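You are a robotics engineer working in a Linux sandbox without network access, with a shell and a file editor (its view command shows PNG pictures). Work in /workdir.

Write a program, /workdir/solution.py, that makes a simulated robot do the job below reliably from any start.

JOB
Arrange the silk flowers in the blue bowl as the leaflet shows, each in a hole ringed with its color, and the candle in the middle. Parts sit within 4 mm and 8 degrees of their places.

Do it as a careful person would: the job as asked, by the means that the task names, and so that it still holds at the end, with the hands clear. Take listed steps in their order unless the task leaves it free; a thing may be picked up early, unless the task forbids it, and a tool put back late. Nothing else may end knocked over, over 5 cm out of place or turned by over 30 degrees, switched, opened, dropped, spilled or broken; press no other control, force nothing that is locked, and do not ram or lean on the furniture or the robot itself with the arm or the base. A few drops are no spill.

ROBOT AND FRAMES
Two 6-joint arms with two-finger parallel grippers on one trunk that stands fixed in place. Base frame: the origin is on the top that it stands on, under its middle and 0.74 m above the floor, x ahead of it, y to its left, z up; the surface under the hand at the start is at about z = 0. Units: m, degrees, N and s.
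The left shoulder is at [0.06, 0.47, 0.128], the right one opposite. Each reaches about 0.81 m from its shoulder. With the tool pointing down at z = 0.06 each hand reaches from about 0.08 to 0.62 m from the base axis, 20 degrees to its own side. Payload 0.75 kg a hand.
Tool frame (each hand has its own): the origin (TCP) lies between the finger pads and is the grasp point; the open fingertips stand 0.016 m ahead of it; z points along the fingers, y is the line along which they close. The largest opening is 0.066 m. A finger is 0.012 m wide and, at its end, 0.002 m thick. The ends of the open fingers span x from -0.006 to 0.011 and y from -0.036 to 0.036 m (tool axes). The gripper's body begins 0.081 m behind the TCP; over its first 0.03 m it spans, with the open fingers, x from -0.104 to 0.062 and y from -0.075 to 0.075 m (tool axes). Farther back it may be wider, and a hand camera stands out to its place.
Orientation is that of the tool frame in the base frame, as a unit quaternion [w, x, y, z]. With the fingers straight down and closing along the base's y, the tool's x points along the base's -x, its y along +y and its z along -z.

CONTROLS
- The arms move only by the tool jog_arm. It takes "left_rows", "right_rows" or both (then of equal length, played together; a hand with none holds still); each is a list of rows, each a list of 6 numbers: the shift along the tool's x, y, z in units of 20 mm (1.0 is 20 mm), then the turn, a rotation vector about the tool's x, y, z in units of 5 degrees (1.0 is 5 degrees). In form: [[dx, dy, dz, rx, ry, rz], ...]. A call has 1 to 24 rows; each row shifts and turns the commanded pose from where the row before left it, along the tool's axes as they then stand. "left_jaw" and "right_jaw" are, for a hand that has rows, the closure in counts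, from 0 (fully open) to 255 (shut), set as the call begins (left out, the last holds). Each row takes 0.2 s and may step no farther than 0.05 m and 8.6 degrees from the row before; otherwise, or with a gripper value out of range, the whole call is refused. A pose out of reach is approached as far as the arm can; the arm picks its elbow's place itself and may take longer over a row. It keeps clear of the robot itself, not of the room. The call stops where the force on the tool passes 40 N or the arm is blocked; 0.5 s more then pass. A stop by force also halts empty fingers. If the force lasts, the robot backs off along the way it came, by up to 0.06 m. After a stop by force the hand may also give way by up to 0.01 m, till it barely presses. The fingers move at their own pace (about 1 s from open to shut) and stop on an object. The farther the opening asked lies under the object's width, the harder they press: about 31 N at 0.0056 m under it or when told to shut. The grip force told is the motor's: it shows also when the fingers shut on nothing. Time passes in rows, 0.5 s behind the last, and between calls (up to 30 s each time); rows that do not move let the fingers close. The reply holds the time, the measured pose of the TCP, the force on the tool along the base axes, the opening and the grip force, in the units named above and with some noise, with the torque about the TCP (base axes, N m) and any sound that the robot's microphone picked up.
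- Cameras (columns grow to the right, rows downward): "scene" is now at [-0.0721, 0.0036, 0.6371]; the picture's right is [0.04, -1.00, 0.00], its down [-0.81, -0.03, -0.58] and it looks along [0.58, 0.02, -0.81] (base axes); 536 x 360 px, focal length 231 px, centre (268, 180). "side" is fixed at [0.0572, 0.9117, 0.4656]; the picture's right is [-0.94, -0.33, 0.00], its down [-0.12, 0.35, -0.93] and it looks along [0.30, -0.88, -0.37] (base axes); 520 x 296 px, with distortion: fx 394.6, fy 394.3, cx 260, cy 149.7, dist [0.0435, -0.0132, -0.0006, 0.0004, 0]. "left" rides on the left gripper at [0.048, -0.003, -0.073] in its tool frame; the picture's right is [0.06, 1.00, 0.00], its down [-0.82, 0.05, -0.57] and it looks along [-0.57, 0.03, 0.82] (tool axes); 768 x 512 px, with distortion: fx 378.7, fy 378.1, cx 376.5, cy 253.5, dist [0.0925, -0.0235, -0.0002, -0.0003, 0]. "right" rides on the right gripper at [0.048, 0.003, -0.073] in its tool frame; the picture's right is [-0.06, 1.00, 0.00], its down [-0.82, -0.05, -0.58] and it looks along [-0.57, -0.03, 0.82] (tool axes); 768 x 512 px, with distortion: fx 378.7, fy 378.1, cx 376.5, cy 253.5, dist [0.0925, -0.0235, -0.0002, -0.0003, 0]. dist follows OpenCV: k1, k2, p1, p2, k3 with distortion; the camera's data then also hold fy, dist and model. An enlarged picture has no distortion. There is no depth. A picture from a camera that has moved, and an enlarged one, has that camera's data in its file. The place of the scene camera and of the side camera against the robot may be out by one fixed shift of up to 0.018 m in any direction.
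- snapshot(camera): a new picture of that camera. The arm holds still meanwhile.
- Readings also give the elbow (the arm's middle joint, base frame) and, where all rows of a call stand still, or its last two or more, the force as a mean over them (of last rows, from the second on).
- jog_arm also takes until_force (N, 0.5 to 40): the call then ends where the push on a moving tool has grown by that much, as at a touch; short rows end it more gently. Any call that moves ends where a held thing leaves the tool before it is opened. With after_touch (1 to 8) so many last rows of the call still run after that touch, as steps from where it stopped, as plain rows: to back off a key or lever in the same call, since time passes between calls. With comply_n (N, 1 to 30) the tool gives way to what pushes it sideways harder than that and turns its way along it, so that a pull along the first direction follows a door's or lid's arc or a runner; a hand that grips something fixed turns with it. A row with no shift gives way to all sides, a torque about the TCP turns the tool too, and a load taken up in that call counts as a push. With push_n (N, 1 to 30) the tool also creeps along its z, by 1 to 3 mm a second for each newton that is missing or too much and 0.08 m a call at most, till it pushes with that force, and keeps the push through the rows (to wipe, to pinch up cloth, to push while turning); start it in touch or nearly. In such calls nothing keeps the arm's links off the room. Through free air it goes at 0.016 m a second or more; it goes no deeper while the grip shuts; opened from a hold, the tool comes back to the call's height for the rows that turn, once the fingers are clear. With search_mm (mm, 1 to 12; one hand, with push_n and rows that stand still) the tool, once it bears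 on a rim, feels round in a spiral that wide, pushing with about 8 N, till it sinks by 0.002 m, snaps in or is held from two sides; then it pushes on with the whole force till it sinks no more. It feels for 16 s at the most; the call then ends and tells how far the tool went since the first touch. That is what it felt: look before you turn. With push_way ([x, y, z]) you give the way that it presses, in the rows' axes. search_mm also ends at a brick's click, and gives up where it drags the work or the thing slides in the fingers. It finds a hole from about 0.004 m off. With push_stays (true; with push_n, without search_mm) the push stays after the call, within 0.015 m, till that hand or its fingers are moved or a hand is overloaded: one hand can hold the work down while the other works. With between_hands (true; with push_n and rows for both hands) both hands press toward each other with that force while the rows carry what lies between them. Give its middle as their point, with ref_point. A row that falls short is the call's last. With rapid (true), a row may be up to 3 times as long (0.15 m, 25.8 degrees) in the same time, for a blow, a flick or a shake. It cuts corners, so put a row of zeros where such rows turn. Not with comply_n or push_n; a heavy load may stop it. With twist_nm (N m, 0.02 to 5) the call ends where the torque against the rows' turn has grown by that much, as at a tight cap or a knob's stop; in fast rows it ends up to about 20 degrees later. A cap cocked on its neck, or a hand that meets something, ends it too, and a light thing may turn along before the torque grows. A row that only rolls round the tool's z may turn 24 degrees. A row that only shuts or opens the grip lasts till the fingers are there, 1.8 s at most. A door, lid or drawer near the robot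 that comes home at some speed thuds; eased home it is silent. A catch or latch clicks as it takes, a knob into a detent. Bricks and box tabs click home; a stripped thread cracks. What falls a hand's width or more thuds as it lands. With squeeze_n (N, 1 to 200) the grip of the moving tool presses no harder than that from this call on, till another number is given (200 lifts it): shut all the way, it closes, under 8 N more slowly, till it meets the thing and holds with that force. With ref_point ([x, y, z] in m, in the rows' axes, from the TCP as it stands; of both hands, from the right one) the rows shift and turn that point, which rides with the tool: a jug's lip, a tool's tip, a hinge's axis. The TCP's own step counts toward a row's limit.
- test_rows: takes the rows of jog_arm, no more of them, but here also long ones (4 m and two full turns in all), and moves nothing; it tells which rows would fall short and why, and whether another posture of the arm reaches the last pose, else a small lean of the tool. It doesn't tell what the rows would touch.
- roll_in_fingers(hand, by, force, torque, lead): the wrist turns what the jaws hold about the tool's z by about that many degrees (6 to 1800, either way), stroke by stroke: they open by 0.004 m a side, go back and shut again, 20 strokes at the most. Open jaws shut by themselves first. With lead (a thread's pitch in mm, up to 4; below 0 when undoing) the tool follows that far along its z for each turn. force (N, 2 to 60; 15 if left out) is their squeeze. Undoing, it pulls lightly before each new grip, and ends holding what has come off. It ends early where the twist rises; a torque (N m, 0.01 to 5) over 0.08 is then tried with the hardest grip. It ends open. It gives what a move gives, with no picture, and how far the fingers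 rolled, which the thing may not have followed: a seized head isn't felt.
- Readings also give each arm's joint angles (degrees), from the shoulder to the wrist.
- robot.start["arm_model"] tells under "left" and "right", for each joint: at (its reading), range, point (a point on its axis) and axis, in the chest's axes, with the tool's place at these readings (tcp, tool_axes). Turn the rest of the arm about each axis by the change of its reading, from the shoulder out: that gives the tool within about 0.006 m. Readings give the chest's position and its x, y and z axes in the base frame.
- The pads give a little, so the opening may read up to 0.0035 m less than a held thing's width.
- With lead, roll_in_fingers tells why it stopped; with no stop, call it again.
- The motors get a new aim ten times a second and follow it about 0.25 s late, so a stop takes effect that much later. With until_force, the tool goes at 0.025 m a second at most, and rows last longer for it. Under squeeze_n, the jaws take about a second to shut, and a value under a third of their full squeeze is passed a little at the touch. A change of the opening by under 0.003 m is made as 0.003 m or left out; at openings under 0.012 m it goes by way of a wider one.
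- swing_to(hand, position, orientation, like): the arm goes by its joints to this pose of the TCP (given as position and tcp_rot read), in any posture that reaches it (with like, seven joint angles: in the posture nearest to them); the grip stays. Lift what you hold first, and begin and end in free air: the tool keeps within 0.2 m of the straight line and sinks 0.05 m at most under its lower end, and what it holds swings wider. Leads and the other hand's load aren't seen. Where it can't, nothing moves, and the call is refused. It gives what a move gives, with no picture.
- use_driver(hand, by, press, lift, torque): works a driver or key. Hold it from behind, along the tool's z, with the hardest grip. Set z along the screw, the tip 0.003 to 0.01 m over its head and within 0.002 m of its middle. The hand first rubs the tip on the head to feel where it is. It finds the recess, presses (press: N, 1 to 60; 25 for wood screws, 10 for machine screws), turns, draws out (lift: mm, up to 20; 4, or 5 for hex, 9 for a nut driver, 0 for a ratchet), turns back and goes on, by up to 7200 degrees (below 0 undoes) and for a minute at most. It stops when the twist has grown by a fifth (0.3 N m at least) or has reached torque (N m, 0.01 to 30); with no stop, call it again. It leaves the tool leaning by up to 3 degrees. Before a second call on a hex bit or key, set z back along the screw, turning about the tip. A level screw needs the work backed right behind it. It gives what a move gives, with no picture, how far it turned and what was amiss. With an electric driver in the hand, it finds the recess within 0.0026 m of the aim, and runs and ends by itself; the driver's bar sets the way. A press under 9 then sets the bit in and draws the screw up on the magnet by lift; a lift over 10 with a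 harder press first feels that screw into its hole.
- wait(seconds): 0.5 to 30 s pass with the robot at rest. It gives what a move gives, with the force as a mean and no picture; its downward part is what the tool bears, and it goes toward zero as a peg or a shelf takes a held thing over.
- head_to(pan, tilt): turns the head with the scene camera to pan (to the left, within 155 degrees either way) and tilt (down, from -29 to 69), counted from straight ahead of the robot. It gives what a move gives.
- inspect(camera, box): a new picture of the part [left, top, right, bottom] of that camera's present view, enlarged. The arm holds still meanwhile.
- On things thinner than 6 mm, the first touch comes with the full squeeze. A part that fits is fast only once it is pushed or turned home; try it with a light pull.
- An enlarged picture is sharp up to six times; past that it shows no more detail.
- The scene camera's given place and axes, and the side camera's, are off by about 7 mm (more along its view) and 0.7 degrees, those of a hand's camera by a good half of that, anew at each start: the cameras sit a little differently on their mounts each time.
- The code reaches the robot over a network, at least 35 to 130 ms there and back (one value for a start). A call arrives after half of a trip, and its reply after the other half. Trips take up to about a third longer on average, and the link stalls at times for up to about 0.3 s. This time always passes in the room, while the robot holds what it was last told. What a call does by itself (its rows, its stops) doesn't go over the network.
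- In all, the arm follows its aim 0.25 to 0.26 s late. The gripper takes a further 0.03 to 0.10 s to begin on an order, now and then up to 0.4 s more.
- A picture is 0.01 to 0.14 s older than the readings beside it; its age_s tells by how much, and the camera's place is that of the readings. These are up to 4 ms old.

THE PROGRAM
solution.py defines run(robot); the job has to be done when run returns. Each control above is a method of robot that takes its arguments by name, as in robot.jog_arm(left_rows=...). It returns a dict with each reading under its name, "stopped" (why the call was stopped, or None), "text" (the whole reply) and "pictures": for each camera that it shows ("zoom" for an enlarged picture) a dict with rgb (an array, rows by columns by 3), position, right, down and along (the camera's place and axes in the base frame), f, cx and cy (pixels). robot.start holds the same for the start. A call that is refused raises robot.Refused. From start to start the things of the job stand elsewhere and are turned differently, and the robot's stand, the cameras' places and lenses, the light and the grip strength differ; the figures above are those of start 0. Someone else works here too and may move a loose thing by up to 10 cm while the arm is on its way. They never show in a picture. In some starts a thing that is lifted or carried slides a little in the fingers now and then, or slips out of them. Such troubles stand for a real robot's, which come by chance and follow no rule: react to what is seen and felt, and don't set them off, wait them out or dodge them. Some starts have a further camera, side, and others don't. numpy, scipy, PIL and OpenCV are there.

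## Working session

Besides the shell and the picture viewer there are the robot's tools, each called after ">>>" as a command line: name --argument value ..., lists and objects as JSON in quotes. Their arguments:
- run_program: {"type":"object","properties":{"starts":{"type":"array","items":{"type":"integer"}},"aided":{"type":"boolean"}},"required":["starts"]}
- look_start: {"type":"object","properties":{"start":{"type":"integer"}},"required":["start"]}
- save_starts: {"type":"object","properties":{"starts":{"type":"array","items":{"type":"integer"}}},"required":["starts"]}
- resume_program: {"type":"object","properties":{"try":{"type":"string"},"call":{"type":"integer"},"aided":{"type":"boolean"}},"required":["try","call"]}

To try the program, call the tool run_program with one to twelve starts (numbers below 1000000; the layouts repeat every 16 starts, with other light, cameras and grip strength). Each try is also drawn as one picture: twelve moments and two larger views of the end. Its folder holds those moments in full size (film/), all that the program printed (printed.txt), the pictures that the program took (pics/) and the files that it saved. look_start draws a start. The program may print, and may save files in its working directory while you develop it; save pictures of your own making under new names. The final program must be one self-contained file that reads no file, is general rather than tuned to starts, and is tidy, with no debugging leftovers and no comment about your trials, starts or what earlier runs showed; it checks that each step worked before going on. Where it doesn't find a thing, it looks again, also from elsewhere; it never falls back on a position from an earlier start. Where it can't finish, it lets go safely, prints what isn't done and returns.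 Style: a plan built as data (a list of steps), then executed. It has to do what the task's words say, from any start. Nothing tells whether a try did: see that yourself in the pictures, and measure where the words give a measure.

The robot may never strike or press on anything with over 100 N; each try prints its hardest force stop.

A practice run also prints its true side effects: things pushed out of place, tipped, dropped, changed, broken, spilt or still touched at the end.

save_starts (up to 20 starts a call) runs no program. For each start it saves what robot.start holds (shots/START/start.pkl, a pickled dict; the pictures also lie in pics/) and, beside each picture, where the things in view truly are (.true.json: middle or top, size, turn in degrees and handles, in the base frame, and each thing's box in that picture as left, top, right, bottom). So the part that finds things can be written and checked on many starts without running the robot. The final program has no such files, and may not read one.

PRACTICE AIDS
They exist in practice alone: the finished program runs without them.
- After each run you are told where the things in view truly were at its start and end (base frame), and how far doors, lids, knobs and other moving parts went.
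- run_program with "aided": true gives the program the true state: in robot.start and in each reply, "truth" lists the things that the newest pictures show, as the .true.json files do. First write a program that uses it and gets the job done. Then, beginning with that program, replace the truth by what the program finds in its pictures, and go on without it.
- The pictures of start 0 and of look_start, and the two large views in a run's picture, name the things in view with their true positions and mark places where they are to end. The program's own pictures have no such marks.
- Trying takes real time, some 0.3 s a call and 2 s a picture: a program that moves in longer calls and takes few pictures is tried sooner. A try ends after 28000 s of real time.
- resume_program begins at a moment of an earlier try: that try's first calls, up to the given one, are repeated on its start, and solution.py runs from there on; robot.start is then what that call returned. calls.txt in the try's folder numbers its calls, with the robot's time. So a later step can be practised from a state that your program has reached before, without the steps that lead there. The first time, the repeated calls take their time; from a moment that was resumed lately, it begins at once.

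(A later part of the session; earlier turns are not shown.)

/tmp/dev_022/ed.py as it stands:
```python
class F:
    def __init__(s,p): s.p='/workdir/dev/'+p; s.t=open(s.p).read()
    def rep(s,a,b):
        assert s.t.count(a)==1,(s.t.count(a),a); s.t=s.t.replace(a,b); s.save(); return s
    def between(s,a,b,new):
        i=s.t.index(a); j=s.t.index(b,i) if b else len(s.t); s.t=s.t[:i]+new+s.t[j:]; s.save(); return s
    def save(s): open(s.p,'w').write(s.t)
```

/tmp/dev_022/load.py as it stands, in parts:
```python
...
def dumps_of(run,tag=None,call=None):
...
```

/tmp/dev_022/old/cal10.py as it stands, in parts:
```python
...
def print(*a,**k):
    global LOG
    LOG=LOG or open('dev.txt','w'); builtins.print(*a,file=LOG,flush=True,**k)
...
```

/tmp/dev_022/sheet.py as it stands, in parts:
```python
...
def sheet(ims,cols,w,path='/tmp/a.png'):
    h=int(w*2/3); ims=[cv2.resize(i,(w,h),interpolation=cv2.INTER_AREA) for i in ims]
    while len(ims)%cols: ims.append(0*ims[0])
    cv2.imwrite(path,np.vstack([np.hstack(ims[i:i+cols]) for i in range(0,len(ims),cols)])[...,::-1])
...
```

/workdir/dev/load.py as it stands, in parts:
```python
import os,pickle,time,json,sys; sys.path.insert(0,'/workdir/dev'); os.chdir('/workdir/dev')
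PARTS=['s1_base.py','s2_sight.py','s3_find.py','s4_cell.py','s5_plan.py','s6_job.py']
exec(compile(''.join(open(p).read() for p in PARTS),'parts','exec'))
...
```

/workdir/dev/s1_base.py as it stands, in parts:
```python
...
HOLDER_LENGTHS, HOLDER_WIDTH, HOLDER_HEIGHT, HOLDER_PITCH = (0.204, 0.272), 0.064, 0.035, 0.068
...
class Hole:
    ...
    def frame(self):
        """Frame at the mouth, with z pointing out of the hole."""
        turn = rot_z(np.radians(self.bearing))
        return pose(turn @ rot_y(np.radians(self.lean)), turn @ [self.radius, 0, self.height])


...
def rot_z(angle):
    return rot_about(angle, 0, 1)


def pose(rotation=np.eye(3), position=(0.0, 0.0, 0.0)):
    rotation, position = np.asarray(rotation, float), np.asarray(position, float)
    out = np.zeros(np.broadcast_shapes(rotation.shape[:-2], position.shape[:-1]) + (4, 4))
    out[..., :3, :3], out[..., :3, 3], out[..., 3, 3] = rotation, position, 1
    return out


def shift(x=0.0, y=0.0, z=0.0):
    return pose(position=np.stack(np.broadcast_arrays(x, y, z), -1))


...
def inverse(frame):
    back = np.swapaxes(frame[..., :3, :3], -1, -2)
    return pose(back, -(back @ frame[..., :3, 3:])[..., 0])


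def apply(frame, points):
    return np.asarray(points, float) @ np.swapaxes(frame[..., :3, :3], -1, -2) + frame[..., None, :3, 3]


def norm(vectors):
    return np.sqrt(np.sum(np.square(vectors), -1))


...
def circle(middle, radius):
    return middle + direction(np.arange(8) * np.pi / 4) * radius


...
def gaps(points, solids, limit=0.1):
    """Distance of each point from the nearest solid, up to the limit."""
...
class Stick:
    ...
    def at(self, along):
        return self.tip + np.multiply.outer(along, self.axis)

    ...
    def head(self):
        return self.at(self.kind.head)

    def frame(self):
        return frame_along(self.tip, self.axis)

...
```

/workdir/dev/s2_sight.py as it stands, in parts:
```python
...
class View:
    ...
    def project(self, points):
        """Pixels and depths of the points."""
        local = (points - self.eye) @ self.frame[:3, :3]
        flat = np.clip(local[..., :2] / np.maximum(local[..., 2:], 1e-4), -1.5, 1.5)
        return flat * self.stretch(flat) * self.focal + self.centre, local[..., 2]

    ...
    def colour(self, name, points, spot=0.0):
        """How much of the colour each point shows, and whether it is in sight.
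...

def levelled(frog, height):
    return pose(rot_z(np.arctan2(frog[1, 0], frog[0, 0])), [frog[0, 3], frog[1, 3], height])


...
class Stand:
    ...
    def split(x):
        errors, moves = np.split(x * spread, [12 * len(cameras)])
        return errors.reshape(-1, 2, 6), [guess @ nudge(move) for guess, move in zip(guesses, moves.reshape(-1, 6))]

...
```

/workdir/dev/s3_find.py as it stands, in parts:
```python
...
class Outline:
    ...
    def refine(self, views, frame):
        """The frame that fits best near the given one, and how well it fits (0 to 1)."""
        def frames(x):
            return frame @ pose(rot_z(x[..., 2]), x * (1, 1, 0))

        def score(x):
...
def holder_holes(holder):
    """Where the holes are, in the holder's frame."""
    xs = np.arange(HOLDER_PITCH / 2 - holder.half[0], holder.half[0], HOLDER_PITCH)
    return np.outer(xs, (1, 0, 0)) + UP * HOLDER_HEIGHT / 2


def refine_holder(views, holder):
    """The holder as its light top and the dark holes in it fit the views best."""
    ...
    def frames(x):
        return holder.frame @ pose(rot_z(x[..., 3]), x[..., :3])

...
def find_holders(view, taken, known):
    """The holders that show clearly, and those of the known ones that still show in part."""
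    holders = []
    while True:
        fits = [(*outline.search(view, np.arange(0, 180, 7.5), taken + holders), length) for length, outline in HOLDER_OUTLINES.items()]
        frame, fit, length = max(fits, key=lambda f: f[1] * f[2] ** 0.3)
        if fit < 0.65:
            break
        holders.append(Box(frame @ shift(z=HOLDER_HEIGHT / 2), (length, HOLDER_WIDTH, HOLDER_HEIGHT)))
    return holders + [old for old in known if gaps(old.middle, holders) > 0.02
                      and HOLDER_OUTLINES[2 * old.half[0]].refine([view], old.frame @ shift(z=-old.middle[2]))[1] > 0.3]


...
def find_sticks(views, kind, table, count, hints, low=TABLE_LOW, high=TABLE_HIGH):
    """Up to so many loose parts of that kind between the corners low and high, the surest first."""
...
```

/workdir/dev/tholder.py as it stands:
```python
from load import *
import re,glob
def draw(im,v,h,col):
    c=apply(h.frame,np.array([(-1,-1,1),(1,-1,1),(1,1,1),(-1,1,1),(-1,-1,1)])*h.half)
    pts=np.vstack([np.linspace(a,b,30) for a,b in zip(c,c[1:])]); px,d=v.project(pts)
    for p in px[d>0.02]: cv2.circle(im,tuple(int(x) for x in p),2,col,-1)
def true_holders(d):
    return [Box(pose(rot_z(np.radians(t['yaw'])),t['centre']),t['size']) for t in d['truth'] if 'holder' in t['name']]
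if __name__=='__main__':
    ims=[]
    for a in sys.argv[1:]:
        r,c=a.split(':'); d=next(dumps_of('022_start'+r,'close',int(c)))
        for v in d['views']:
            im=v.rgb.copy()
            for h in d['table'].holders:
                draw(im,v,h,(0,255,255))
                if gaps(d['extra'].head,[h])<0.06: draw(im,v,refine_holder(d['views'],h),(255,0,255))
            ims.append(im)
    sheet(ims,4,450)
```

View /tmp/a.png

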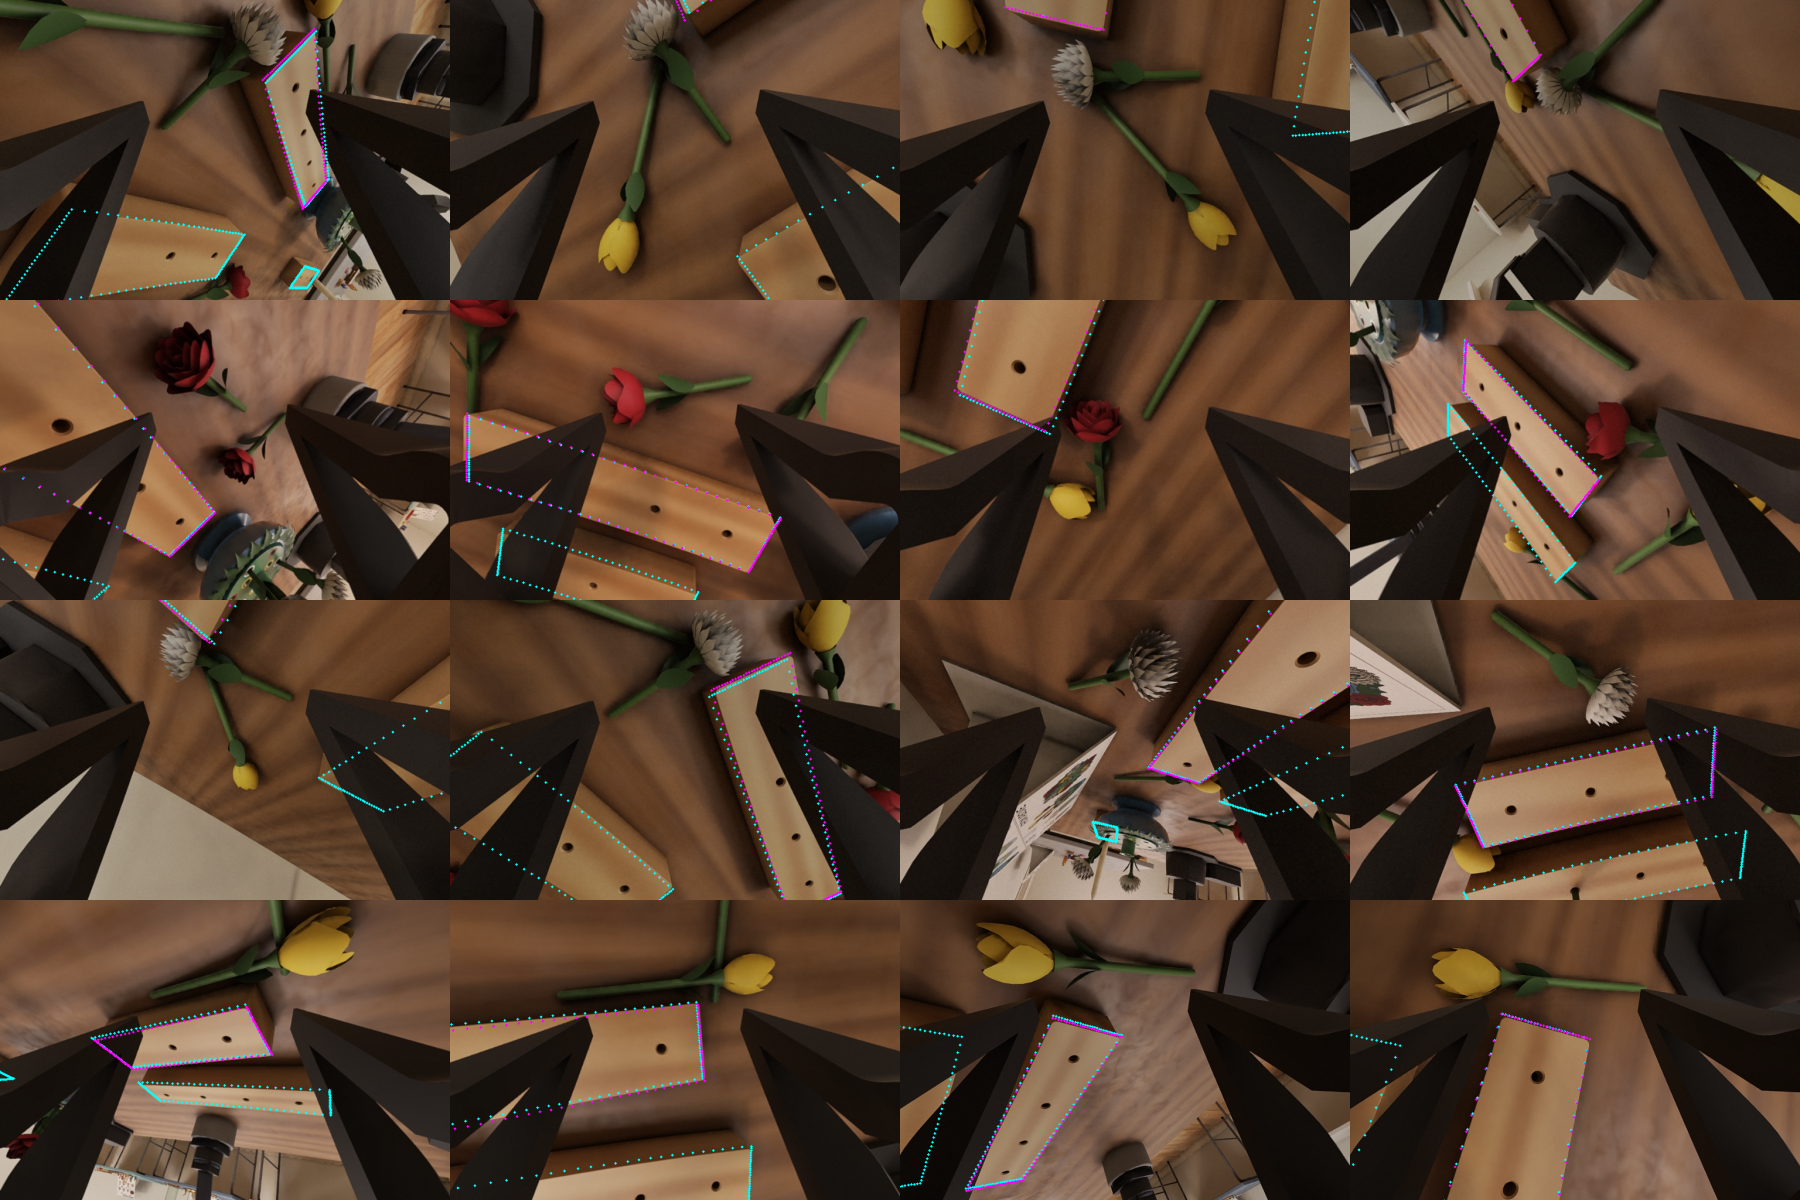

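```bash
cd /workdir/dev; python - <<'EOF'
from ed import F
f=F('s3_find.py')
f.rep('''    def frames(x):
        return holder.frame @ pose(rot_z(x[..., 3]), x[..., :3])
''','''    def frames(x):
        return levelled(holder.frame, HOLDER_HEIGHT / 2) @ pose(rot_z(x[..., 3]), x[..., :3])
''').rep("old.frame @ shift(z=-old.middle[2]))[1]","levelled(old.frame, 0))[1]")
F('s2_sight.py').rep('''def levelled(frog, height):
    return pose(rot_z(np.arctan2(frog[1, 0], frog[0, 0])), [frog[0, 3], frog[1, 3], height])''','''def levelled(frame, height):
    return pose(rot_z(np.arctan2(frame[1, 0], frame[0, 0])), [frame[0, 3], frame[1, 3], height])''')
EOF
cat > tholder3.py <<'EOF'
from tholder import *
for r in (64,65,67,69,70,73,74,75,76,77,78,79):
    out=[]
    for d in dumps_of(f'022_start{r}'):
        if d['tag']=='review': continue
        T=true_holders(d)
        for h in d['table'].holders:
            if d['tag']=='close' and gaps(d['extra'].head,[h])>0.06: continue
            if d['tag']=='survey' and len(d['views'])<=6 and d['call']>30: continue
            n=refine_holder(d['views'],h)
            if not T: continue
            t=min(T,key=lambda t:norm(t.middle-n.middle))
            if norm(t.middle-n.middle)>0.05: continue
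            a=np.degrees(np.arctan((inverse(t.frame)@n.frame)[1,0]/(inverse(t.frame)@n.frame)[0,0]))
            out.append(f"{d['tag'][0]}{d['call']}:{((n.middle-t.middle)*1000).round().astype(int)}{a:+.1f}".replace('  ',' '))
    print(r,' '.join(out)[:900])
EOF
time python tholder3.py
```

```text
64 s15:[-9 6 -1]+0.0 s147:[15 0 0]+1.6 s147:[14 2 2]+1.4 s147:[ 2 4 -2]+2.5 c191:[13 1 0]+0.4 s284:[ 1 5 -1]+1.5 c394:[13 4 -1]+0.1 s441:[ 1 5 -1]+1.7 c446:[14 0 2]+1.2 c452:[13 5 -1]+2.5 s524:[13 1 2]+0.9 s524:[11 2 4]+1.4 s524:[ 1 5 -1]+1.7 s563:[9 2 6]+1.2 s563:[12 5 1]+1.8 s563:[ 1 5 -1]+1.8 c567:[11 3 -1]+0.6 s618:[ 2 4 -2]+1.9 s657:[12 1 2]+1.0 s657:[13 3 2]+2.1 s657:[ 2 5 -2]+2.1 c661:[10 1 -1]+1.1
65 s150:[ 0 -2 -1]-0.9 s150:[-1 -4 -2]-0.9 s150:[ 6 -4 1]-1.1 c156:[ 8 -5 0]-1.6 c194:[ 6 -5 1]-1.8 c233:[ 2 -4 0]-1.0 s279:[-1 -2 -1]-0.7 s279:[-2 -3 -1]-1.0 s279:[ 6 -5 0]-1.5 c283:[ 1 -4 0]-0.3 s329:[ 0 -3 -1]-0.6 s329:[-1 -3 -1]-0.8 s329:[ 7 -4 0]-1.1 c333:[ 1 -1 0]-0.1 s378:[-1 -3 0]-0.4 s378:[-2 -4 0]-0.9 s378:[ 7 -3 -1]-1.1 c382:[0 0 0]+0.1 s426:[ 0 -2 -2]-0.4 s426:[-1 -3 -2]-1.0 s426:[ 6 -4 0]-1.2 c430:[ 0 -1 0]+0.3 c623:[-1 -3 -1]-0.5
67 s15:[ 15 -18  0]-1.0 s145:[1 2 1]-0.0 s145:[1 1 2]+0.1 s145:[0 1 4]+0.2 c272:[1 3 1]-0.3 c351:[ 1 15 0]-0.0 c459:[1 0 2]+0.8
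69 s15:[ 4 18 3]-0.2 s145:[-4 -1 -1]-0.2 s145:[-4 -1 -2]-0.9 s145:[ 0 -2 -1]-0.1 c190:[ 0 -3 0]+1.0 s336:[-4 -1 0]-0.1 s336:[-4 -1 -2]-0.5 s336:[-1 -3 1]-0.1 c459:[-4 -2 -1]-0.9 s494:[-3 -1 -1]-0.2 s494:[-4 -1 -2]-0.9 s494:[-1 -3 0]-0.1 c498:[-3 -3 -3]-0.0 s555:[-4 -2 -1]-0.2 s555:[-4 -1 -2]-0.8 s555:[-1 -2 0]-0.1 c559:[-3 -1 -2]-0.4 s605:[-4 -1 0]-0.2 s605:[-4 -1 -1]-0.8 s605:[ 0 -2 0]+0.0 c609:[-2 -3 -2]-0.8 s656:[-3 -2 -1]-0.4 s656:[-3 -1 -2]-0.7 s656:[-1 -2 0]-0.1 c660:[-3 0 -1]-1.6
70 s149:[11 3 0]+0.1 c193:[11 2 0]-0.4 s263:[10 3 0]+0.2 s263:[10 3 1]-0.0 s317:[11 2 -2]+0.1 s317:[12 2 -1]+0.2 c322:[9 2 2]+1.0
73 s147:[ 0 -2 1]-0.3 s147:[ 0 -3 1]-0.3 c153:[ 2 -2 -1]-0.4 s286:[ 0 -1 1]+0.1 s286:[ 2 -3 0]-0.4 s340:[ 2 -2 0]-0.3 s340:[ 2 -2 0]+0.0 s616:[ 2 -1 0]-0.1 s616:[ 1 -2 1]-0.3
74 s187:[-4 -1 -1]-0.2 s187:[-5 -2 0]-0.3 c231:[-4 0 2]-0.2 c351:[-5 0 0]+0.1 c466:[-6 -2 1]-0.5 c509:[-3 -2 -1]+0.1
75 s15:[-16 -6  0]-0.2 s147:[-1 -2 -1]-0.1 s147:[-1 -2 -1]-0.1 s147:[ 5 -2 0]-1.0 c191:[-2 0 -1]-1.0 c234:[ 6 -1 0]-1.4 c315:[-2 -1 0]-0.9 c354:[ 0 -4 -1]-0.2 c469:[ 0 -3 -1]-0.2
76 s15:[-12 -17  0]-0.1 s15:[-13 -18  0]-0.2 s147:[-1 0 1]+0.2 s147:[-1 -1 0]-0.1 c193:[ 0 1 -1]+0.4 c232:[-3 -1 -2]-1.7
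77 s15:[-2 -3 -2]+0.3 s144:[-2 -1 -1]+0.2 s144:[-4 -2 0]-0.0 c228:[-2 -2 1]+0.4 c425:[-4 -4 2]+1.0 c462:[-5 -1 -1]-1.2 c462:[-7 1 -3]+2.4
78 s15:[-13 -1 -1]+0.2 s141:[-1 -2 1]-0.4 s141:[-1 -3 2]-0.7 s141:[ 5 -1 1]-0.5 c147:[ 5 -3 1]-0.7 c186:[-1 -3 0]-1.0 s256:[-1 -3 1]-0.2 s256:[ 0 -3 1]-0.3 s256:[ 5 -2 1]-0.5 c262:[8 1 1]-4.1 c488:[ 0 -4 1]-0.9
79 s15:[-7 12 0]-0.9 s153:[4 2 1]+0.5 s153:[4 2 1]+0.0 s153:[3 2 2]-0.2 c236:[2 2 1]+0.1 c432:[2 3 0]+0.5
real	1m23.732s
user	1m21.336s
sys	0m1.650s
```

```bash
cd /workdir/dev; grep -h "errand\|SETBACK\| close \| plan \|grip\|in hand" ../runs/022_start64/dev.txt | sed 's/  */ /g; s/|[0-9]*|[0-9]*s//' | awk -F'[][]' '$2>380 && $2<700' | cut -c1-150
```

```text
[388] plan red rose take [1.5 3.2] put [4. 4.] both [[5.4, 5.5], [6.9, 7.2]]
[394] close rose mid [ 0.517 -0.244 0.014] axis [-0.48 0.86 0.19] fit [0.62 0.5 1. ] score 44 ERR [12.8 6.4 0.6] dtilt 0.3
[394] plan red rose take [1.9] put [4. 4.5] both [[5.0, 5.7]]
[394] errand right lean 75 at 0.103 hole 180 [ 0.496 -0.2068 0.0216]
[404] SETBACK Setback('something keeps the fingers from the red rose') 
[441] plan red rose take [-inf] put [4. 4.] both [[-inf, -inf]]
[446] close rose mid [ 0.27 -0.058 0.02 ] axis [-0.1 -0.96 0.26] fit [0.99 1. 1. ] score 55 ERR [14.1 0.4 6.8] dtilt -3.9
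[446] plan red rose take [1.7] put [4. 4.] both [[5.2, 5.4]]
[452] close rose mid [ 0.267 -0.056 0.019] axis [-0.1 -0.96 0.25] fit [0.94 0.63 1. ] score 53 ERR [11.1 1.9 6.2] dtilt -3.6
[452] plan red rose take [2.1] put [4. 4.5] both [[5.9, 6.5]]
[452] errand right lean -60 at 0.103 hole 180 [ 0.2627 -0.0974 0.0239]
[462] grip 0.0361 0.032
[468] in hand turned 1.7 grip [5.1 1. 4.7] fit [0.9832 1. 0.994 ] axis [ 0.8782 -0.0159 -0.478 ]
[485] SETBACK Setback('no loose red rose is in sight') 
[524] plan red rose take [4.2] put [4.] both [[7.6]]
[528] SETBACK Setback('the red rose is not where it was seen') 
[563] plan red rose take [2.3] put [4.] both [[6.1]]
[567] close rose mid [ 0.517 -0.243 0.013] axis [-0.5 0.85 0.16] fit [0.96 0.98 1. ] score 42 ERR [11.5 7.4 -0. ] dtilt 1.7
[567] plan red rose take [0.8] put [4.5] both [[-inf]]
[567] errand right lean -120 at 0.103 hole None [ 0.4951 -0.206 0.0199]
[577] grip 0.0067 0.032
[578] SETBACK Setback('the fingers did not close on the red rose') 
[618] plan red rose take [4.] put [4.] both [[8.0]]
[623] close rose mid [0.603 0.147 0.052] axis [-0.66 -0.13 -0.74] fit [0.37 0. 0.78] score 10 ERR [139.5 -38.9 -54.5] dtilt 110.6
[623] plan red rose take [-inf] put [4.5] both [[-inf]]
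[623] SETBACK Setback('no hand can get at a red rose') 
[657] plan red rose take [-inf] put [4.] both [[-inf]]
[661] close rose mid [ 0.505 -0.217 0.013] axis [-0.52 0.83 0.19] fit [0.9 0.1 0.79] score 43 ERR [ 9.8 6.7 -0. ] dtilt -0.9
[661] plan red rose take [-inf] put [4.] both [[-inf]]
[661] errand right lean -90 at 0.033 hole None [ 0.4823 -0.1816 0.0211]
[672] grip 0.0041 0.0060125
[688] plan red rose take [4.8] put [4.] both [[8.8]]
[695] close rose mid [ 0.085 -0.164 0.02 ] axis [0.69 0.71 0.14] fit [0.96 0.98 0.99] score 55 ERR [16.6 -0.6 7. ] dtilt 2.0
[695] plan red rose take [4.6] put [4.5] both [[8.9]]
[695] errand left lean 60 at 0.103 hole 60 [ 0.1144 -0.1332 0.0229]
```

```bash
cd /workdir/dev; grep -h "errand\|SETBACK\| close \| plan \|grip\|in hand" ../runs/022_start69/dev.txt | sed 's/  */ /g; s/|[0-9]*|[0-9]*s//' | awk -F'[][]' '$2>260 && $2<690' | cut -c1-150
```

```text
[265] in hand turned 6.1 grip [-0.6 0.1 2.7] fit [0.9975 0.9226 0. ] axis [ 0.9974 -0.0715 -0.0022]
[281] in hand turned 11.6 grip [0.1 0.1 7.6] fit [1. 1. 1.] axis [ 0.9705 -0.1686 0.1723]
[282] SETBACK Setback("the white chrysanthemum can't go into a hole as it is held") 
[336] plan white chrysanthemum take [4.1] put [4.] both [[8.1]]
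[341] close chrys mid [0.191 0.327 0.016] axis [-0.63 -0.74 0.21] fit [0.99 0.99 0.72] score 52 ERR [-2.9 -2.1 0.2] dtilt -0.3
[341] plan white chrysanthemum take [4.5] put [4.5] both [[9.0]]
[341] errand left lean -45 at 0.102 hole 120 [0.1642 0.2953 0.0239]
[351] grip 0.0345 0.036
[356] in hand turned 3.4 grip [-0.2 -0.1 -4.7] fit [0.9999 1. 0.9016] axis [ 0.674 0.0383 -0.7377]
[374] plan red rose take [ 3.7 -inf 1.9] put [4. 4. 4.] both [[7.7, 7.7, 7.7], [-inf, -inf, -inf], [-inf, 5.6, 5.6]]
[380] close rose mid [ 0.185 -0.02 0.013] axis [-0.88 0.44 0.18] fit [0.98 0.99 1. ] score 59 ERR [-2.5 -3.2 0.3] dtilt 0.7
[380] close rose mid [ 0.183 -0.007 0.026] axis [-0.71 0.59 0.4 ] fit [0.62 0.15 0.3 ] score 26 ERR [-4.8 10.2 13.3] dtilt -12.4
[380] plan red rose take [4.2] put [4.5 4. 4. ] both [[8.7, 8.2, 7.7]]
[380] errand left lean 60 at 0.103 hole 60 [ 0.1475 -0.0015 0.021 ]
[390] grip 0.0342 0.032
[396] in hand turned 2.2 grip [-0.9 -0.4 2.2] fit [0.9905 1. 1. ] axis [-0.8669 -0.0375 -0.4971]
[414] plan red rose take [-inf 1.9] put [4. 4.] both [[-inf, -inf], [5.6, 5.6]]
[420] close rose mid [ 0.22 -0.535 0.018] axis [-0.21 0.95 0.24] fit [1. 1. 0.99] score 54 ERR [-1.6 -0.7 3.9] dtilt -4.1
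[420] close rose mid [ 0.311 -0.421 0.027] axis [-0.18 0.98 0.12] fit [0.46 0.99 0.76] score 24 ERR [-11.6 -17.8 10.9] dtilt 3.4
[420] plan red rose take [3.2] put [4. 4.5] both [[6.8, 7.3]]
[420] errand right lean 75 at 0.103 hole 300 [ 0.2112 -0.4941 0.0235]
[430] grip 0.0333 0.032
[435] in hand turned 3.4 grip [-3.8 -0.1 1.8] fit [0.9966 0.9962 0.8248] axis [-0.9676 0.0586 -0.2456]
[453] plan red rose take [-inf] put [4.] both [[-inf]]
[459] close rose mid [ 0.32 -0.406 0.017] axis [-0.12 0.94 0.31] fit [0.87 0.5 1. ] score 48 ERR [-3. -2.6 1.3] dtilt -7.9
[459] plan red rose take [-inf] put [4.] both [[-inf]]
[459] SETBACK Setback('no hand can get at a red rose') 
[494] plan red rose take [1.9] put [4.] both [[5.9]]
[498] close rose mid [ 0.317 -0.401 0.014] axis [-0.18 0.97 0.18] fit [0.94 0. 0.95] score 48 ERR [-5.9 2. -1.9] dtilt -0.6
[498] plan red rose take [2.7] put [4.5] both [[7.2]]
[498] errand right lean 45 at 0.103 hole 180 [ 0.3095 -0.3594 0.0219]
[509] grip 0.0302 0.032
[515] in hand turned 3.5 grip [ 6.6 0.5 12.9] fit [0.9604 0.2031 0.9212] axis [-0.6927 -0.058 -0.7189]
[517] SETBACK Setback('the right arm was stopped on its way (stopped in row 4 (right hand): the held thing left the tool; the commanded pose is now th
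[555] plan red rose take [2.1] put [4.] both [[6.0]]
[559] close rose mid [ 0.426 -0.2 0.015] axis [-0.22 0.95 0.2 ] fit [1. 0.99 1. ] score 59 ERR [-3. -1.6 1.8] dtilt -0.8
[559] plan red rose take [3.5] put [4.5] both [[7.9]]
[559] errand right lean 60 at 0.103 hole 180 [ 0.4165 -0.1586 0.0223]
[568] SETBACK Setback('something keeps the fingers from the red rose') 
[605] plan red rose take [3.] put [4.] both [[7.0]]
[609] close rose mid [ 0.43 -0.203 0.017] axis [-0.26 0.93 0.25] fit [1. 0.99 1. ] score 58 ERR [-3.9 -2.7 4.1] dtilt -3.4
[609] plan red rose take [2.8] put [4.5] both [[7.3]]
[609] errand right lean -60 at 0.103 hole 180 [ 0.419 -0.1625 0.0234]
[619] grip 0.0 0.032
[620] SETBACK Setback('the fingers did not close on the red rose') 
[656] plan red rose take [3.8] put [4.] both [[7.8]]
[660] close rose mid [ 0.466 -0.205 0.012] axis [-0.94 0.25 0.21] fit [0.95 0.95 1. ] score 55 ERR [-4.2 -4.9 -2.1] dtilt -2.1
[660] plan red rose take [4.1] put [4.5] both [[8.5]]
[660] errand right lean 75 at 0.103 hole 180 [ 0.4252 -0.194 0.021 ]
[671] grip 0.0345 0.032
[676] in hand turned 6.8 grip [-5.1 0.1 2.5] fit [0.9916 0.9726 1. ] axis [-0.9752 -0.1004 -0.197 ]
```

```bash
cd /workdir/dev; cat > tclose.py <<'EOF'
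from tholder import *
def draw_stick(im,v,s,col):
    px,d=v.project(s.at(np.linspace(0,s.kind.length,25)))
    for p in px[d>0.02]: cv2.circle(im,tuple(int(x) for x in p),2,col,-1)
    p,dd=v.project(s.head[None])
    if dd[0]>0.02: cv2.circle(im,tuple(int(x) for x in p[0]),int(s.kind.head_radius*v.focal[0]/dd[0]),col,1)
if __name__=='__main__':
    ims=[]
    for a in sys.argv[1:]:
        r,c=a.split(':'); d=next(dumps_of(r if '_' in r else '022_start'+r,'close',int(c))); st=d['extra']
        found=find_sticks(d['views'],st.kind,d['table'],3,[st],st.head[:2]-0.13,st.head[:2]+0.13)
        print(a,[(s.head.round(3).tolist(),s.fit.round(2).tolist(),round(s.score)) for s in found])
        for v in d['views']:
            im=v.rgb.copy()
            for s in d['table'].loose: draw_stick(im,v,s,(0,255,255))
            for s in found: draw_stick(im,v,s,(255,0,255))
            cv2.putText(im,a,(5,25),0,0.9,(0,255,255),2)
            ims.append(im)
    sheet(ims,4,480)
EOF
python tclose.py 64:394 64:528 64:623 64:661 69:459 69:609
```

```text
64:394 [([0.496, -0.207, 0.022], [0.62, 0.5, 1.0], 44)]
64:528 []
64:623 [([0.574, 0.142, 0.02], [0.37, 0.0, 0.78], 10)]
64:661 [([0.483, -0.183, 0.021], [0.87, 0.22, 0.79], 43)]
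69:459 [([0.311, -0.364, 0.026], [0.87, 0.5, 0.87], 47)]
69:609 [([0.419, -0.163, 0.028], [1.0, 0.99, 1.0], 58)]
```

View /tmp/a.png

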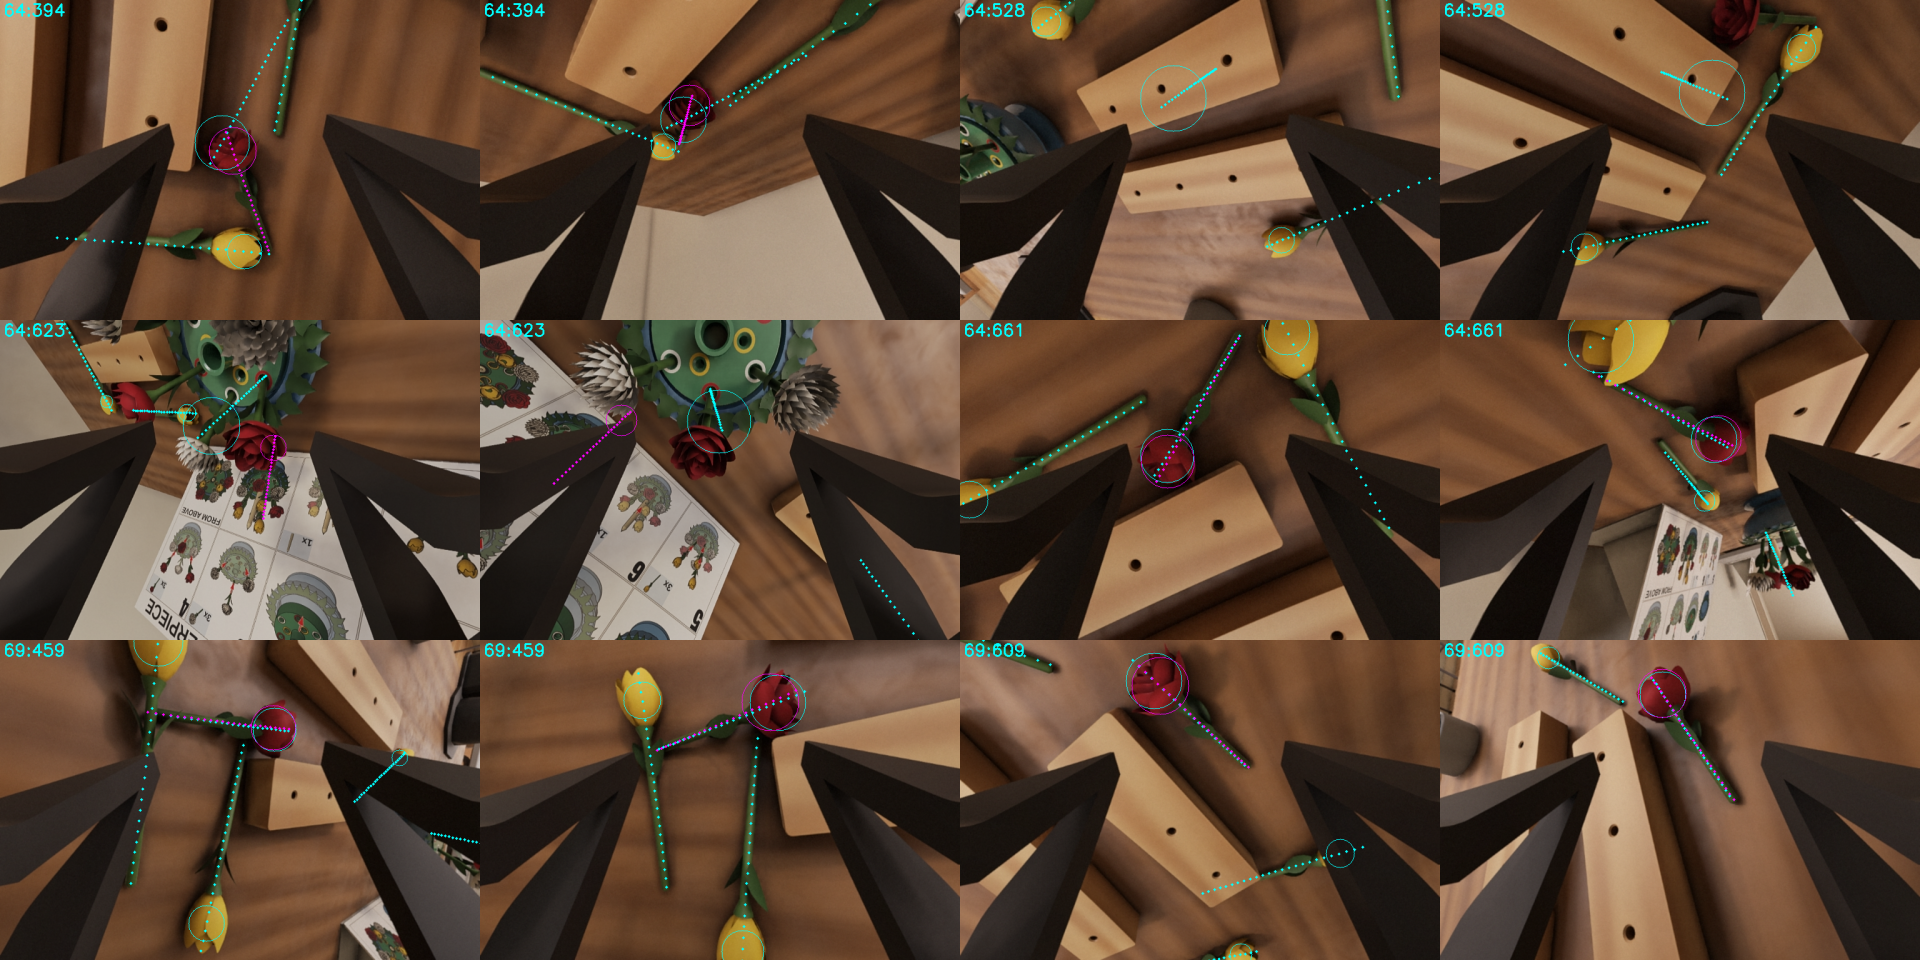

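```bash
cd /workdir/dev; cat > tholder4.py <<'EOF'
from tholder import *
for r in (64,65,67,69,70,73,74,75,76,77,78,79):
    d=[d for d in dumps_of(f'022_start{r}','survey') if len(d['views'])>6][0]
    T={}
    for dd in dumps_of(f'022_start{r}'):
        for t in true_holders(dd): T[tuple(t.middle.round(2))]=t
    out=[]
    for h in d['table'].holders:
        t=min(T.values(),key=lambda t:norm(t.middle-h.middle)); o=[]
        for c in ('scene','left','right'):
            V=[v for v in d['views'] if v.camera.name==c and v.colour('pine',apply(h.frame,holder_holes(h)))[1].mean()>0.6 and norm(v.eye-h.middle)<(0.9 if c=='scene' else 0.55)]
            if V: o.append(c[0]+str(((refine_holder(V,h).middle-t.middle)*1000).round().astype(int)).replace('  ',' '))
        out.append(f"{h.middle[1]:+.2f} "+' '.join(o))
    print(r,'frog',(d['table'].frog[:2,3]*100).round(),' | '.join(out))
EOF
time python tholder4.py
```

```text
64 frog [43. 15.] -0.13 s[13 1 1] r[ 4 -3 -2] | -0.13 s[19 3 0] | +0.46 
65 frog [24. 16.] -0.12 s[-1 -4 -1] r[-1 -3 -2] | -0.22 s[-1 -3 -1] r[-1 -3 -2] | +0.37 s[ 8 -3 -1]
67 frog [24.  9.] -0.18 s[ 2 1 -1] r[1 3 0] | -0.18 s[2 1 0] r[-1 2 1] | +0.44 s[5 4 0]
69 frog [38. 12.] -0.22 s[-3 -1 -1] r[-5 -2 -1] | -0.26 s[-4 -1 -2] | +0.40 s[ 0 -3 0] l[-1 -1 -1]
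70 frog [25.  5.] -0.22 s[10 4 0] | +0.38 l[11 4 0] | -0.22 s[11 3 -1] r[12 3 0]
73 frog [38.  5.] -0.23 s[ 1 -2 1] r[ 0 -2 -1] | -0.23 s[ 2 -4 0] r[ 1 -2 -1] | +0.38 s[ 4 -3 -1]
74 frog [42.  7.] -0.26 s[-7 2 3] r[-4 1 -1] | -0.27 s[-3 -4 -1] | +0.35 s[ 0 0 -1] l[-4 -2 2]
75 frog [40.  7.] -0.20 s[-1 -2 -1] r[ 0 -1 -2] | -0.20 s[-1 -2 -1] r[-1 -1 -1] | +0.46 s[ 6 -1 -1] l[ 6 -2 -1]
76 frog [24. -8.] -0.33 s[-1 -1 -1] r[-2 -1 0] | -0.33 s[-1 -2 0] r[-1 0 0] | +0.25 s[ 0 -1 -1]
77 frog [36. 14.] -0.22 s[-1 1 -2] r[-3 0 0] | -0.21 s[-3 -1 0] r[-3 -1 0] | +0.35 s[-3 0 -1] l[-5 -1 0]
78 frog [37. 10.] -0.18 s[-1 -2 1] r[ 0 -3 0] | -0.19 s[ 1 -5 -1] r[-1 -2 1] | +0.38 s[ 6 -1 -1] l[ 5 -1 1]
79 frog [24. 20.] -0.13 s[ 5 1 -1] | -0.13 s[4 4 0] r[2 3 0] | +0.44 s[5 5 0] l[3 2 1]
real	0m31.728s
user	0m31.204s
sys	0m0.416s
```

```bash
cd /workdir/dev; for r in 64 70 65; do grep -h "calibrated" ../runs/022_start$r/dev.txt | sed "s/  */ /g; s/np.float64//g; s/[(')]//g" | cut -c1-420; done; grep -h "survey" ../runs/022_start64/dev.txt | grep rose | sed 's/  */ /g; s/|[0-9]*|[0-9]*s//' | cut -c1-120; python tgrip.py 022 | tail -12
```

```text
[45|53|77s] calibrated [s, 8, 0.05, l, 8, 0.12, l, 8, 0.17, l, 8, 0.23, l, 7, 0.22, l, 7, 0.13, l, 8, 0.19] [0.2521 0.3759 0.0296] [[-0.6, -0.7, 0.8, 4.4, -0.5, -2.5], [-0.0, -0.0, 0.0, 0.0, 0.0, 0.0]]
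[118|136|214s] calibrated [s, 8, 0.14, l, 7, 0.25, l, 8, 0.25, l, 8, 0.16, l, 9, 0.21, l, 8, 0.25, r, 5, 0.11, r, 7, 0.21, r, 6, 0.08, r, 6, 0.24] [0.4302 0.1483 0.0761] [[-2.8, -0.1, 0.2, 4.4, -0.3, -3.0], [0.3, 0.1, 0.1, 0.9, -4.4, 2.0]]
[46|54|87s] calibrated [s, 8, 0.05, l, 8, 0.16, l, 6, 0.13, l, 8, 0.17, l, 5, 0.17, l, 7, 0.15, l, 8, 0.15, r, 5, 0.15, r, 7, 0.22, r, 7, 0.16, r, 8, 0.1, r, 7, 0.21] [0.2469 0.2692 0.0312] [[1.4, 0.1, -0.6, -2.9, -1.8, 0.8], [0.7, -0.4, 0.0, -1.0, -3.3, 1.6]]
[120|138|227s] calibrated [s, 8, 0.03, l, 7, 0.14, l, 7, 0.13, l, 8, 0.45, l, 8, 0.16, l, 7, 0.21, r, 7, 0.56, r, 5, 0.48, r, 8, 0.31, r, 7, 0.25, r, 8, 0.2] [0.2475 0.0514 0.0773] [[0.7, 0.1, -0.4, -2.9, -2.0, 0.5], [0.5, -0.5, 0.1, -0.9, -3.5, 1.2]]
[47|55|94s] calibrated [s, 8, 0.06, l, 7, 0.16, l, 9, 0.14, l, 7, 0.2, l, 6, 0.15, l, 7, 0.12, l, 7, 0.15, r, 7, 0.15, r, 5, 0.11, r, 9, 0.16, r, 8, 0.13, r, 7, 0.13, r, 6, 0.14] [0.4508 0.1287 0.0305] [[1.6, 0.5, -0.7, -2.3, -0.9, -1.4], [-0.3, -0.2, 0.2, -0.5, 1.0, -1.8]]
[121|139|238s] calibrated [s, 8, 0.04, l, 8, 0.22, l, 7, 0.14, l, 8, 0.3, l, 7, 0.18, l, 7, 0.24, r, 7, 0.17, r, 6, 0.24, r, 7, 0.23, r, 7, 0.14, r, 7, 0.19] [0.2399 0.1605 0.0772] [[1.5, 0.4, -0.7, -2.4, -1.0, -1.5], [-0.4, -0.1, 0.1, -0.5, 1.0, -1.8]]
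[15] survey rose mid [ 0.248 -0.046 0.013] axis [-0.12 -0.98 0.16] fit [0.93 0.89 1. ] score 72
[15] survey rose mid [0.12 0.118 0.013] axis [ 0.9 -0.41 0.16] fit [0.95 0.92 1. ] score 58
[15] survey rose mid [ 0.471 -0.221 0.032] axis [-0.58 0.69 0.44] fit [0.56 0.09 0.99] score 34
[55] survey rose mid [ 0.253 -0.066 0.013] axis [-0.13 -0.98 0.16] fit [0.93 0.84 1. ] score 72
[55] survey rose mid [0.123 0.1 0.013] axis [ 0.9 -0.41 0.16] fit [0.94 0.94 1. ] score 58
[55] survey rose mid [ 0.498 -0.255 0.013] axis [-0.49 0.85 0.21] fit [0.77 0.59 1. ] score 30
[147] survey rose mid [0.134 0.103 0.014] axis [ 0.9 -0.39 0.19] fit [0.93 0.85 0.99] score 110
[147] survey rose mid [ 0.27 -0.061 0.013] axis [-0.11 -0.98 0.14] fit [0.9 0.65 0.84] score 94
[284] survey rose mid [0.135 0.103 0.012] axis [ 0.91 -0.38 0.17] fit [0.91 0.88 1. ] score 106
[284] survey rose mid [ 0.27 -0.059 0.016] axis [-0.11 -0.97 0.2 ] fit [0.88 0.8 0.94] score 85
[284] survey rose mid [ 0.5 -0.161 0.041] axis [-0.33 -0.93 0.13] fit [ 0.5 -0.16 0.54] score 27
[441] survey rose mid [ 0.271 -0.06 0.014] axis [-0.1 -0.98 0.15] fit [0.93 0.85 1. ] score 84
[524] survey rose mid [ 0.426 -0.179 0.066] axis [-0.01 -0.05 1. ] fit [-0.39 0. 0.77] score 18
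[563] survey rose mid [ 0.511 -0.166 0.023] axis [-0.37 -0.91 0.21] fit [ 0.46 -0.17 0.69] score 51
[618] survey rose mid [0.459 0.188 0.127] axis [-0.02 0.16 0.99] fit [0.47 0. 0.97] score 31
[657] survey rose mid [ 0.508 -0.221 0.013] axis [-0.5 0.84 0.21] fit [0.43 0.31 0.94] score 62
chrys 37 grip mean [-0.9  0.  -0.3] sd [2.4 0.3 2.2] max [7.4 0.7 5.4] | +at [-0.7  0.2 -1.2] [2.4 0.8 1.9] | along 0.8 2.7 across -0.3 1.8 turn [ 1.8  3.6 10.1]
rose  37 grip mean [0.6 0.1 0.8] sd [3.2 0.3 3. ] max [ 9.6  1.  12.9] | +at [ 0.5  0.3 -0.4] [3.8 1.5 2.2] | along -0.7 3.9 across -0.2 2.3 turn [1.9 4.2 6.8]
tulip 36 grip mean [-0.6 -0.1 -0.2] sd [2.  0.4 2.1] max [7.7 1.  6.4] | +at [-0.6 -0.1 -0.9] [2.  1.1 2.5] | along 0.5 2.3 across 0.1 1.8 turn [ 1.4  2.2 10.2]
candl 12 grip mean [ 0.1  0.  -0.6] sd [2.1 0.5 3.1] max [3.9 0.9 8.4] | +at [-0.  -0.3 -0.6] [2.3 0.6 3.2] | along 0.3 1.9 across 0.5 3.2 turn [1.6 4.1 5.1]
{'f': '64', 'call': '191', 'kind': 'chrys', 'lean': 60.0, 'head': [0.3186, -0.3181, 0.0224], 'at': [0.9, -1.5, 0.1], 'grip': [-7.4, 0.7, 0.9], 'turn': 2.6}
{'f': '64', 'call': '735', 'kind': 'tulip', 'lean': 75.0, 'head': [0.5107, -0.2921, 0.0157], 'at': [0.5, 0.7, 3.4], 'grip': [-7.7, -0.0, 1.2], 'turn': 1.6}
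{'f': '65', 'call': '545', 'kind': 'rose ', 'lean': -60.0, 'head': [0.1342, -0.0427, 0.0223], 'at': [-4.8, 1.5, -4.0], 'grip': [-6.0, -0.1, 3.5], 'turn': 5.9}
{'f': '67', 'call': '191', 'kind': 'chrys', 'lean': 45.0, 'head': [0.3362, -0.3726, 0.0238], 'at': [0.9, 1.3, -3.2], 'grip': [5.7, -0.4, 4.7], 'turn': 1.0}
{'f': '67', 'call': '538', 'kind': 'candl', 'lean': 45.0, 'head': [0.3733, 0.5081, 0.1727], 'at': [0.3, 0.0, 0.2], 'grip': [2.2, -0.3, -8.4], 'turn': 3.0}
{'f': '69', 'call': '498', 'kind': 'rose ', 'lean': 45.0, 'head': [0.3095, -0.3594, 0.0219], 'at': [1.7, 1.1, -5.5], 'grip': [6.6, 0.5, 12.9], 'turn': 3.5}
{'f': '74', 'call': '509', 'kind': 'tulip', 'lean': -30.0, 'head': [0.391, -0.0719, 0.0169], 'at': [-0.7, -1.1, -0.5], 'grip': [0.4, -0.1, 6.4], 'turn': 1.6}
{'f': '79', 'call': '354', 'kind': 'rose ', 'lean': 60.0, 'head': [0.2953, 0.1021, 0.0195], 'at': [1.8, -5.8, -4.3], 'grip': [9.6, -0.0, 6.0], 'turn': 2.1}
```

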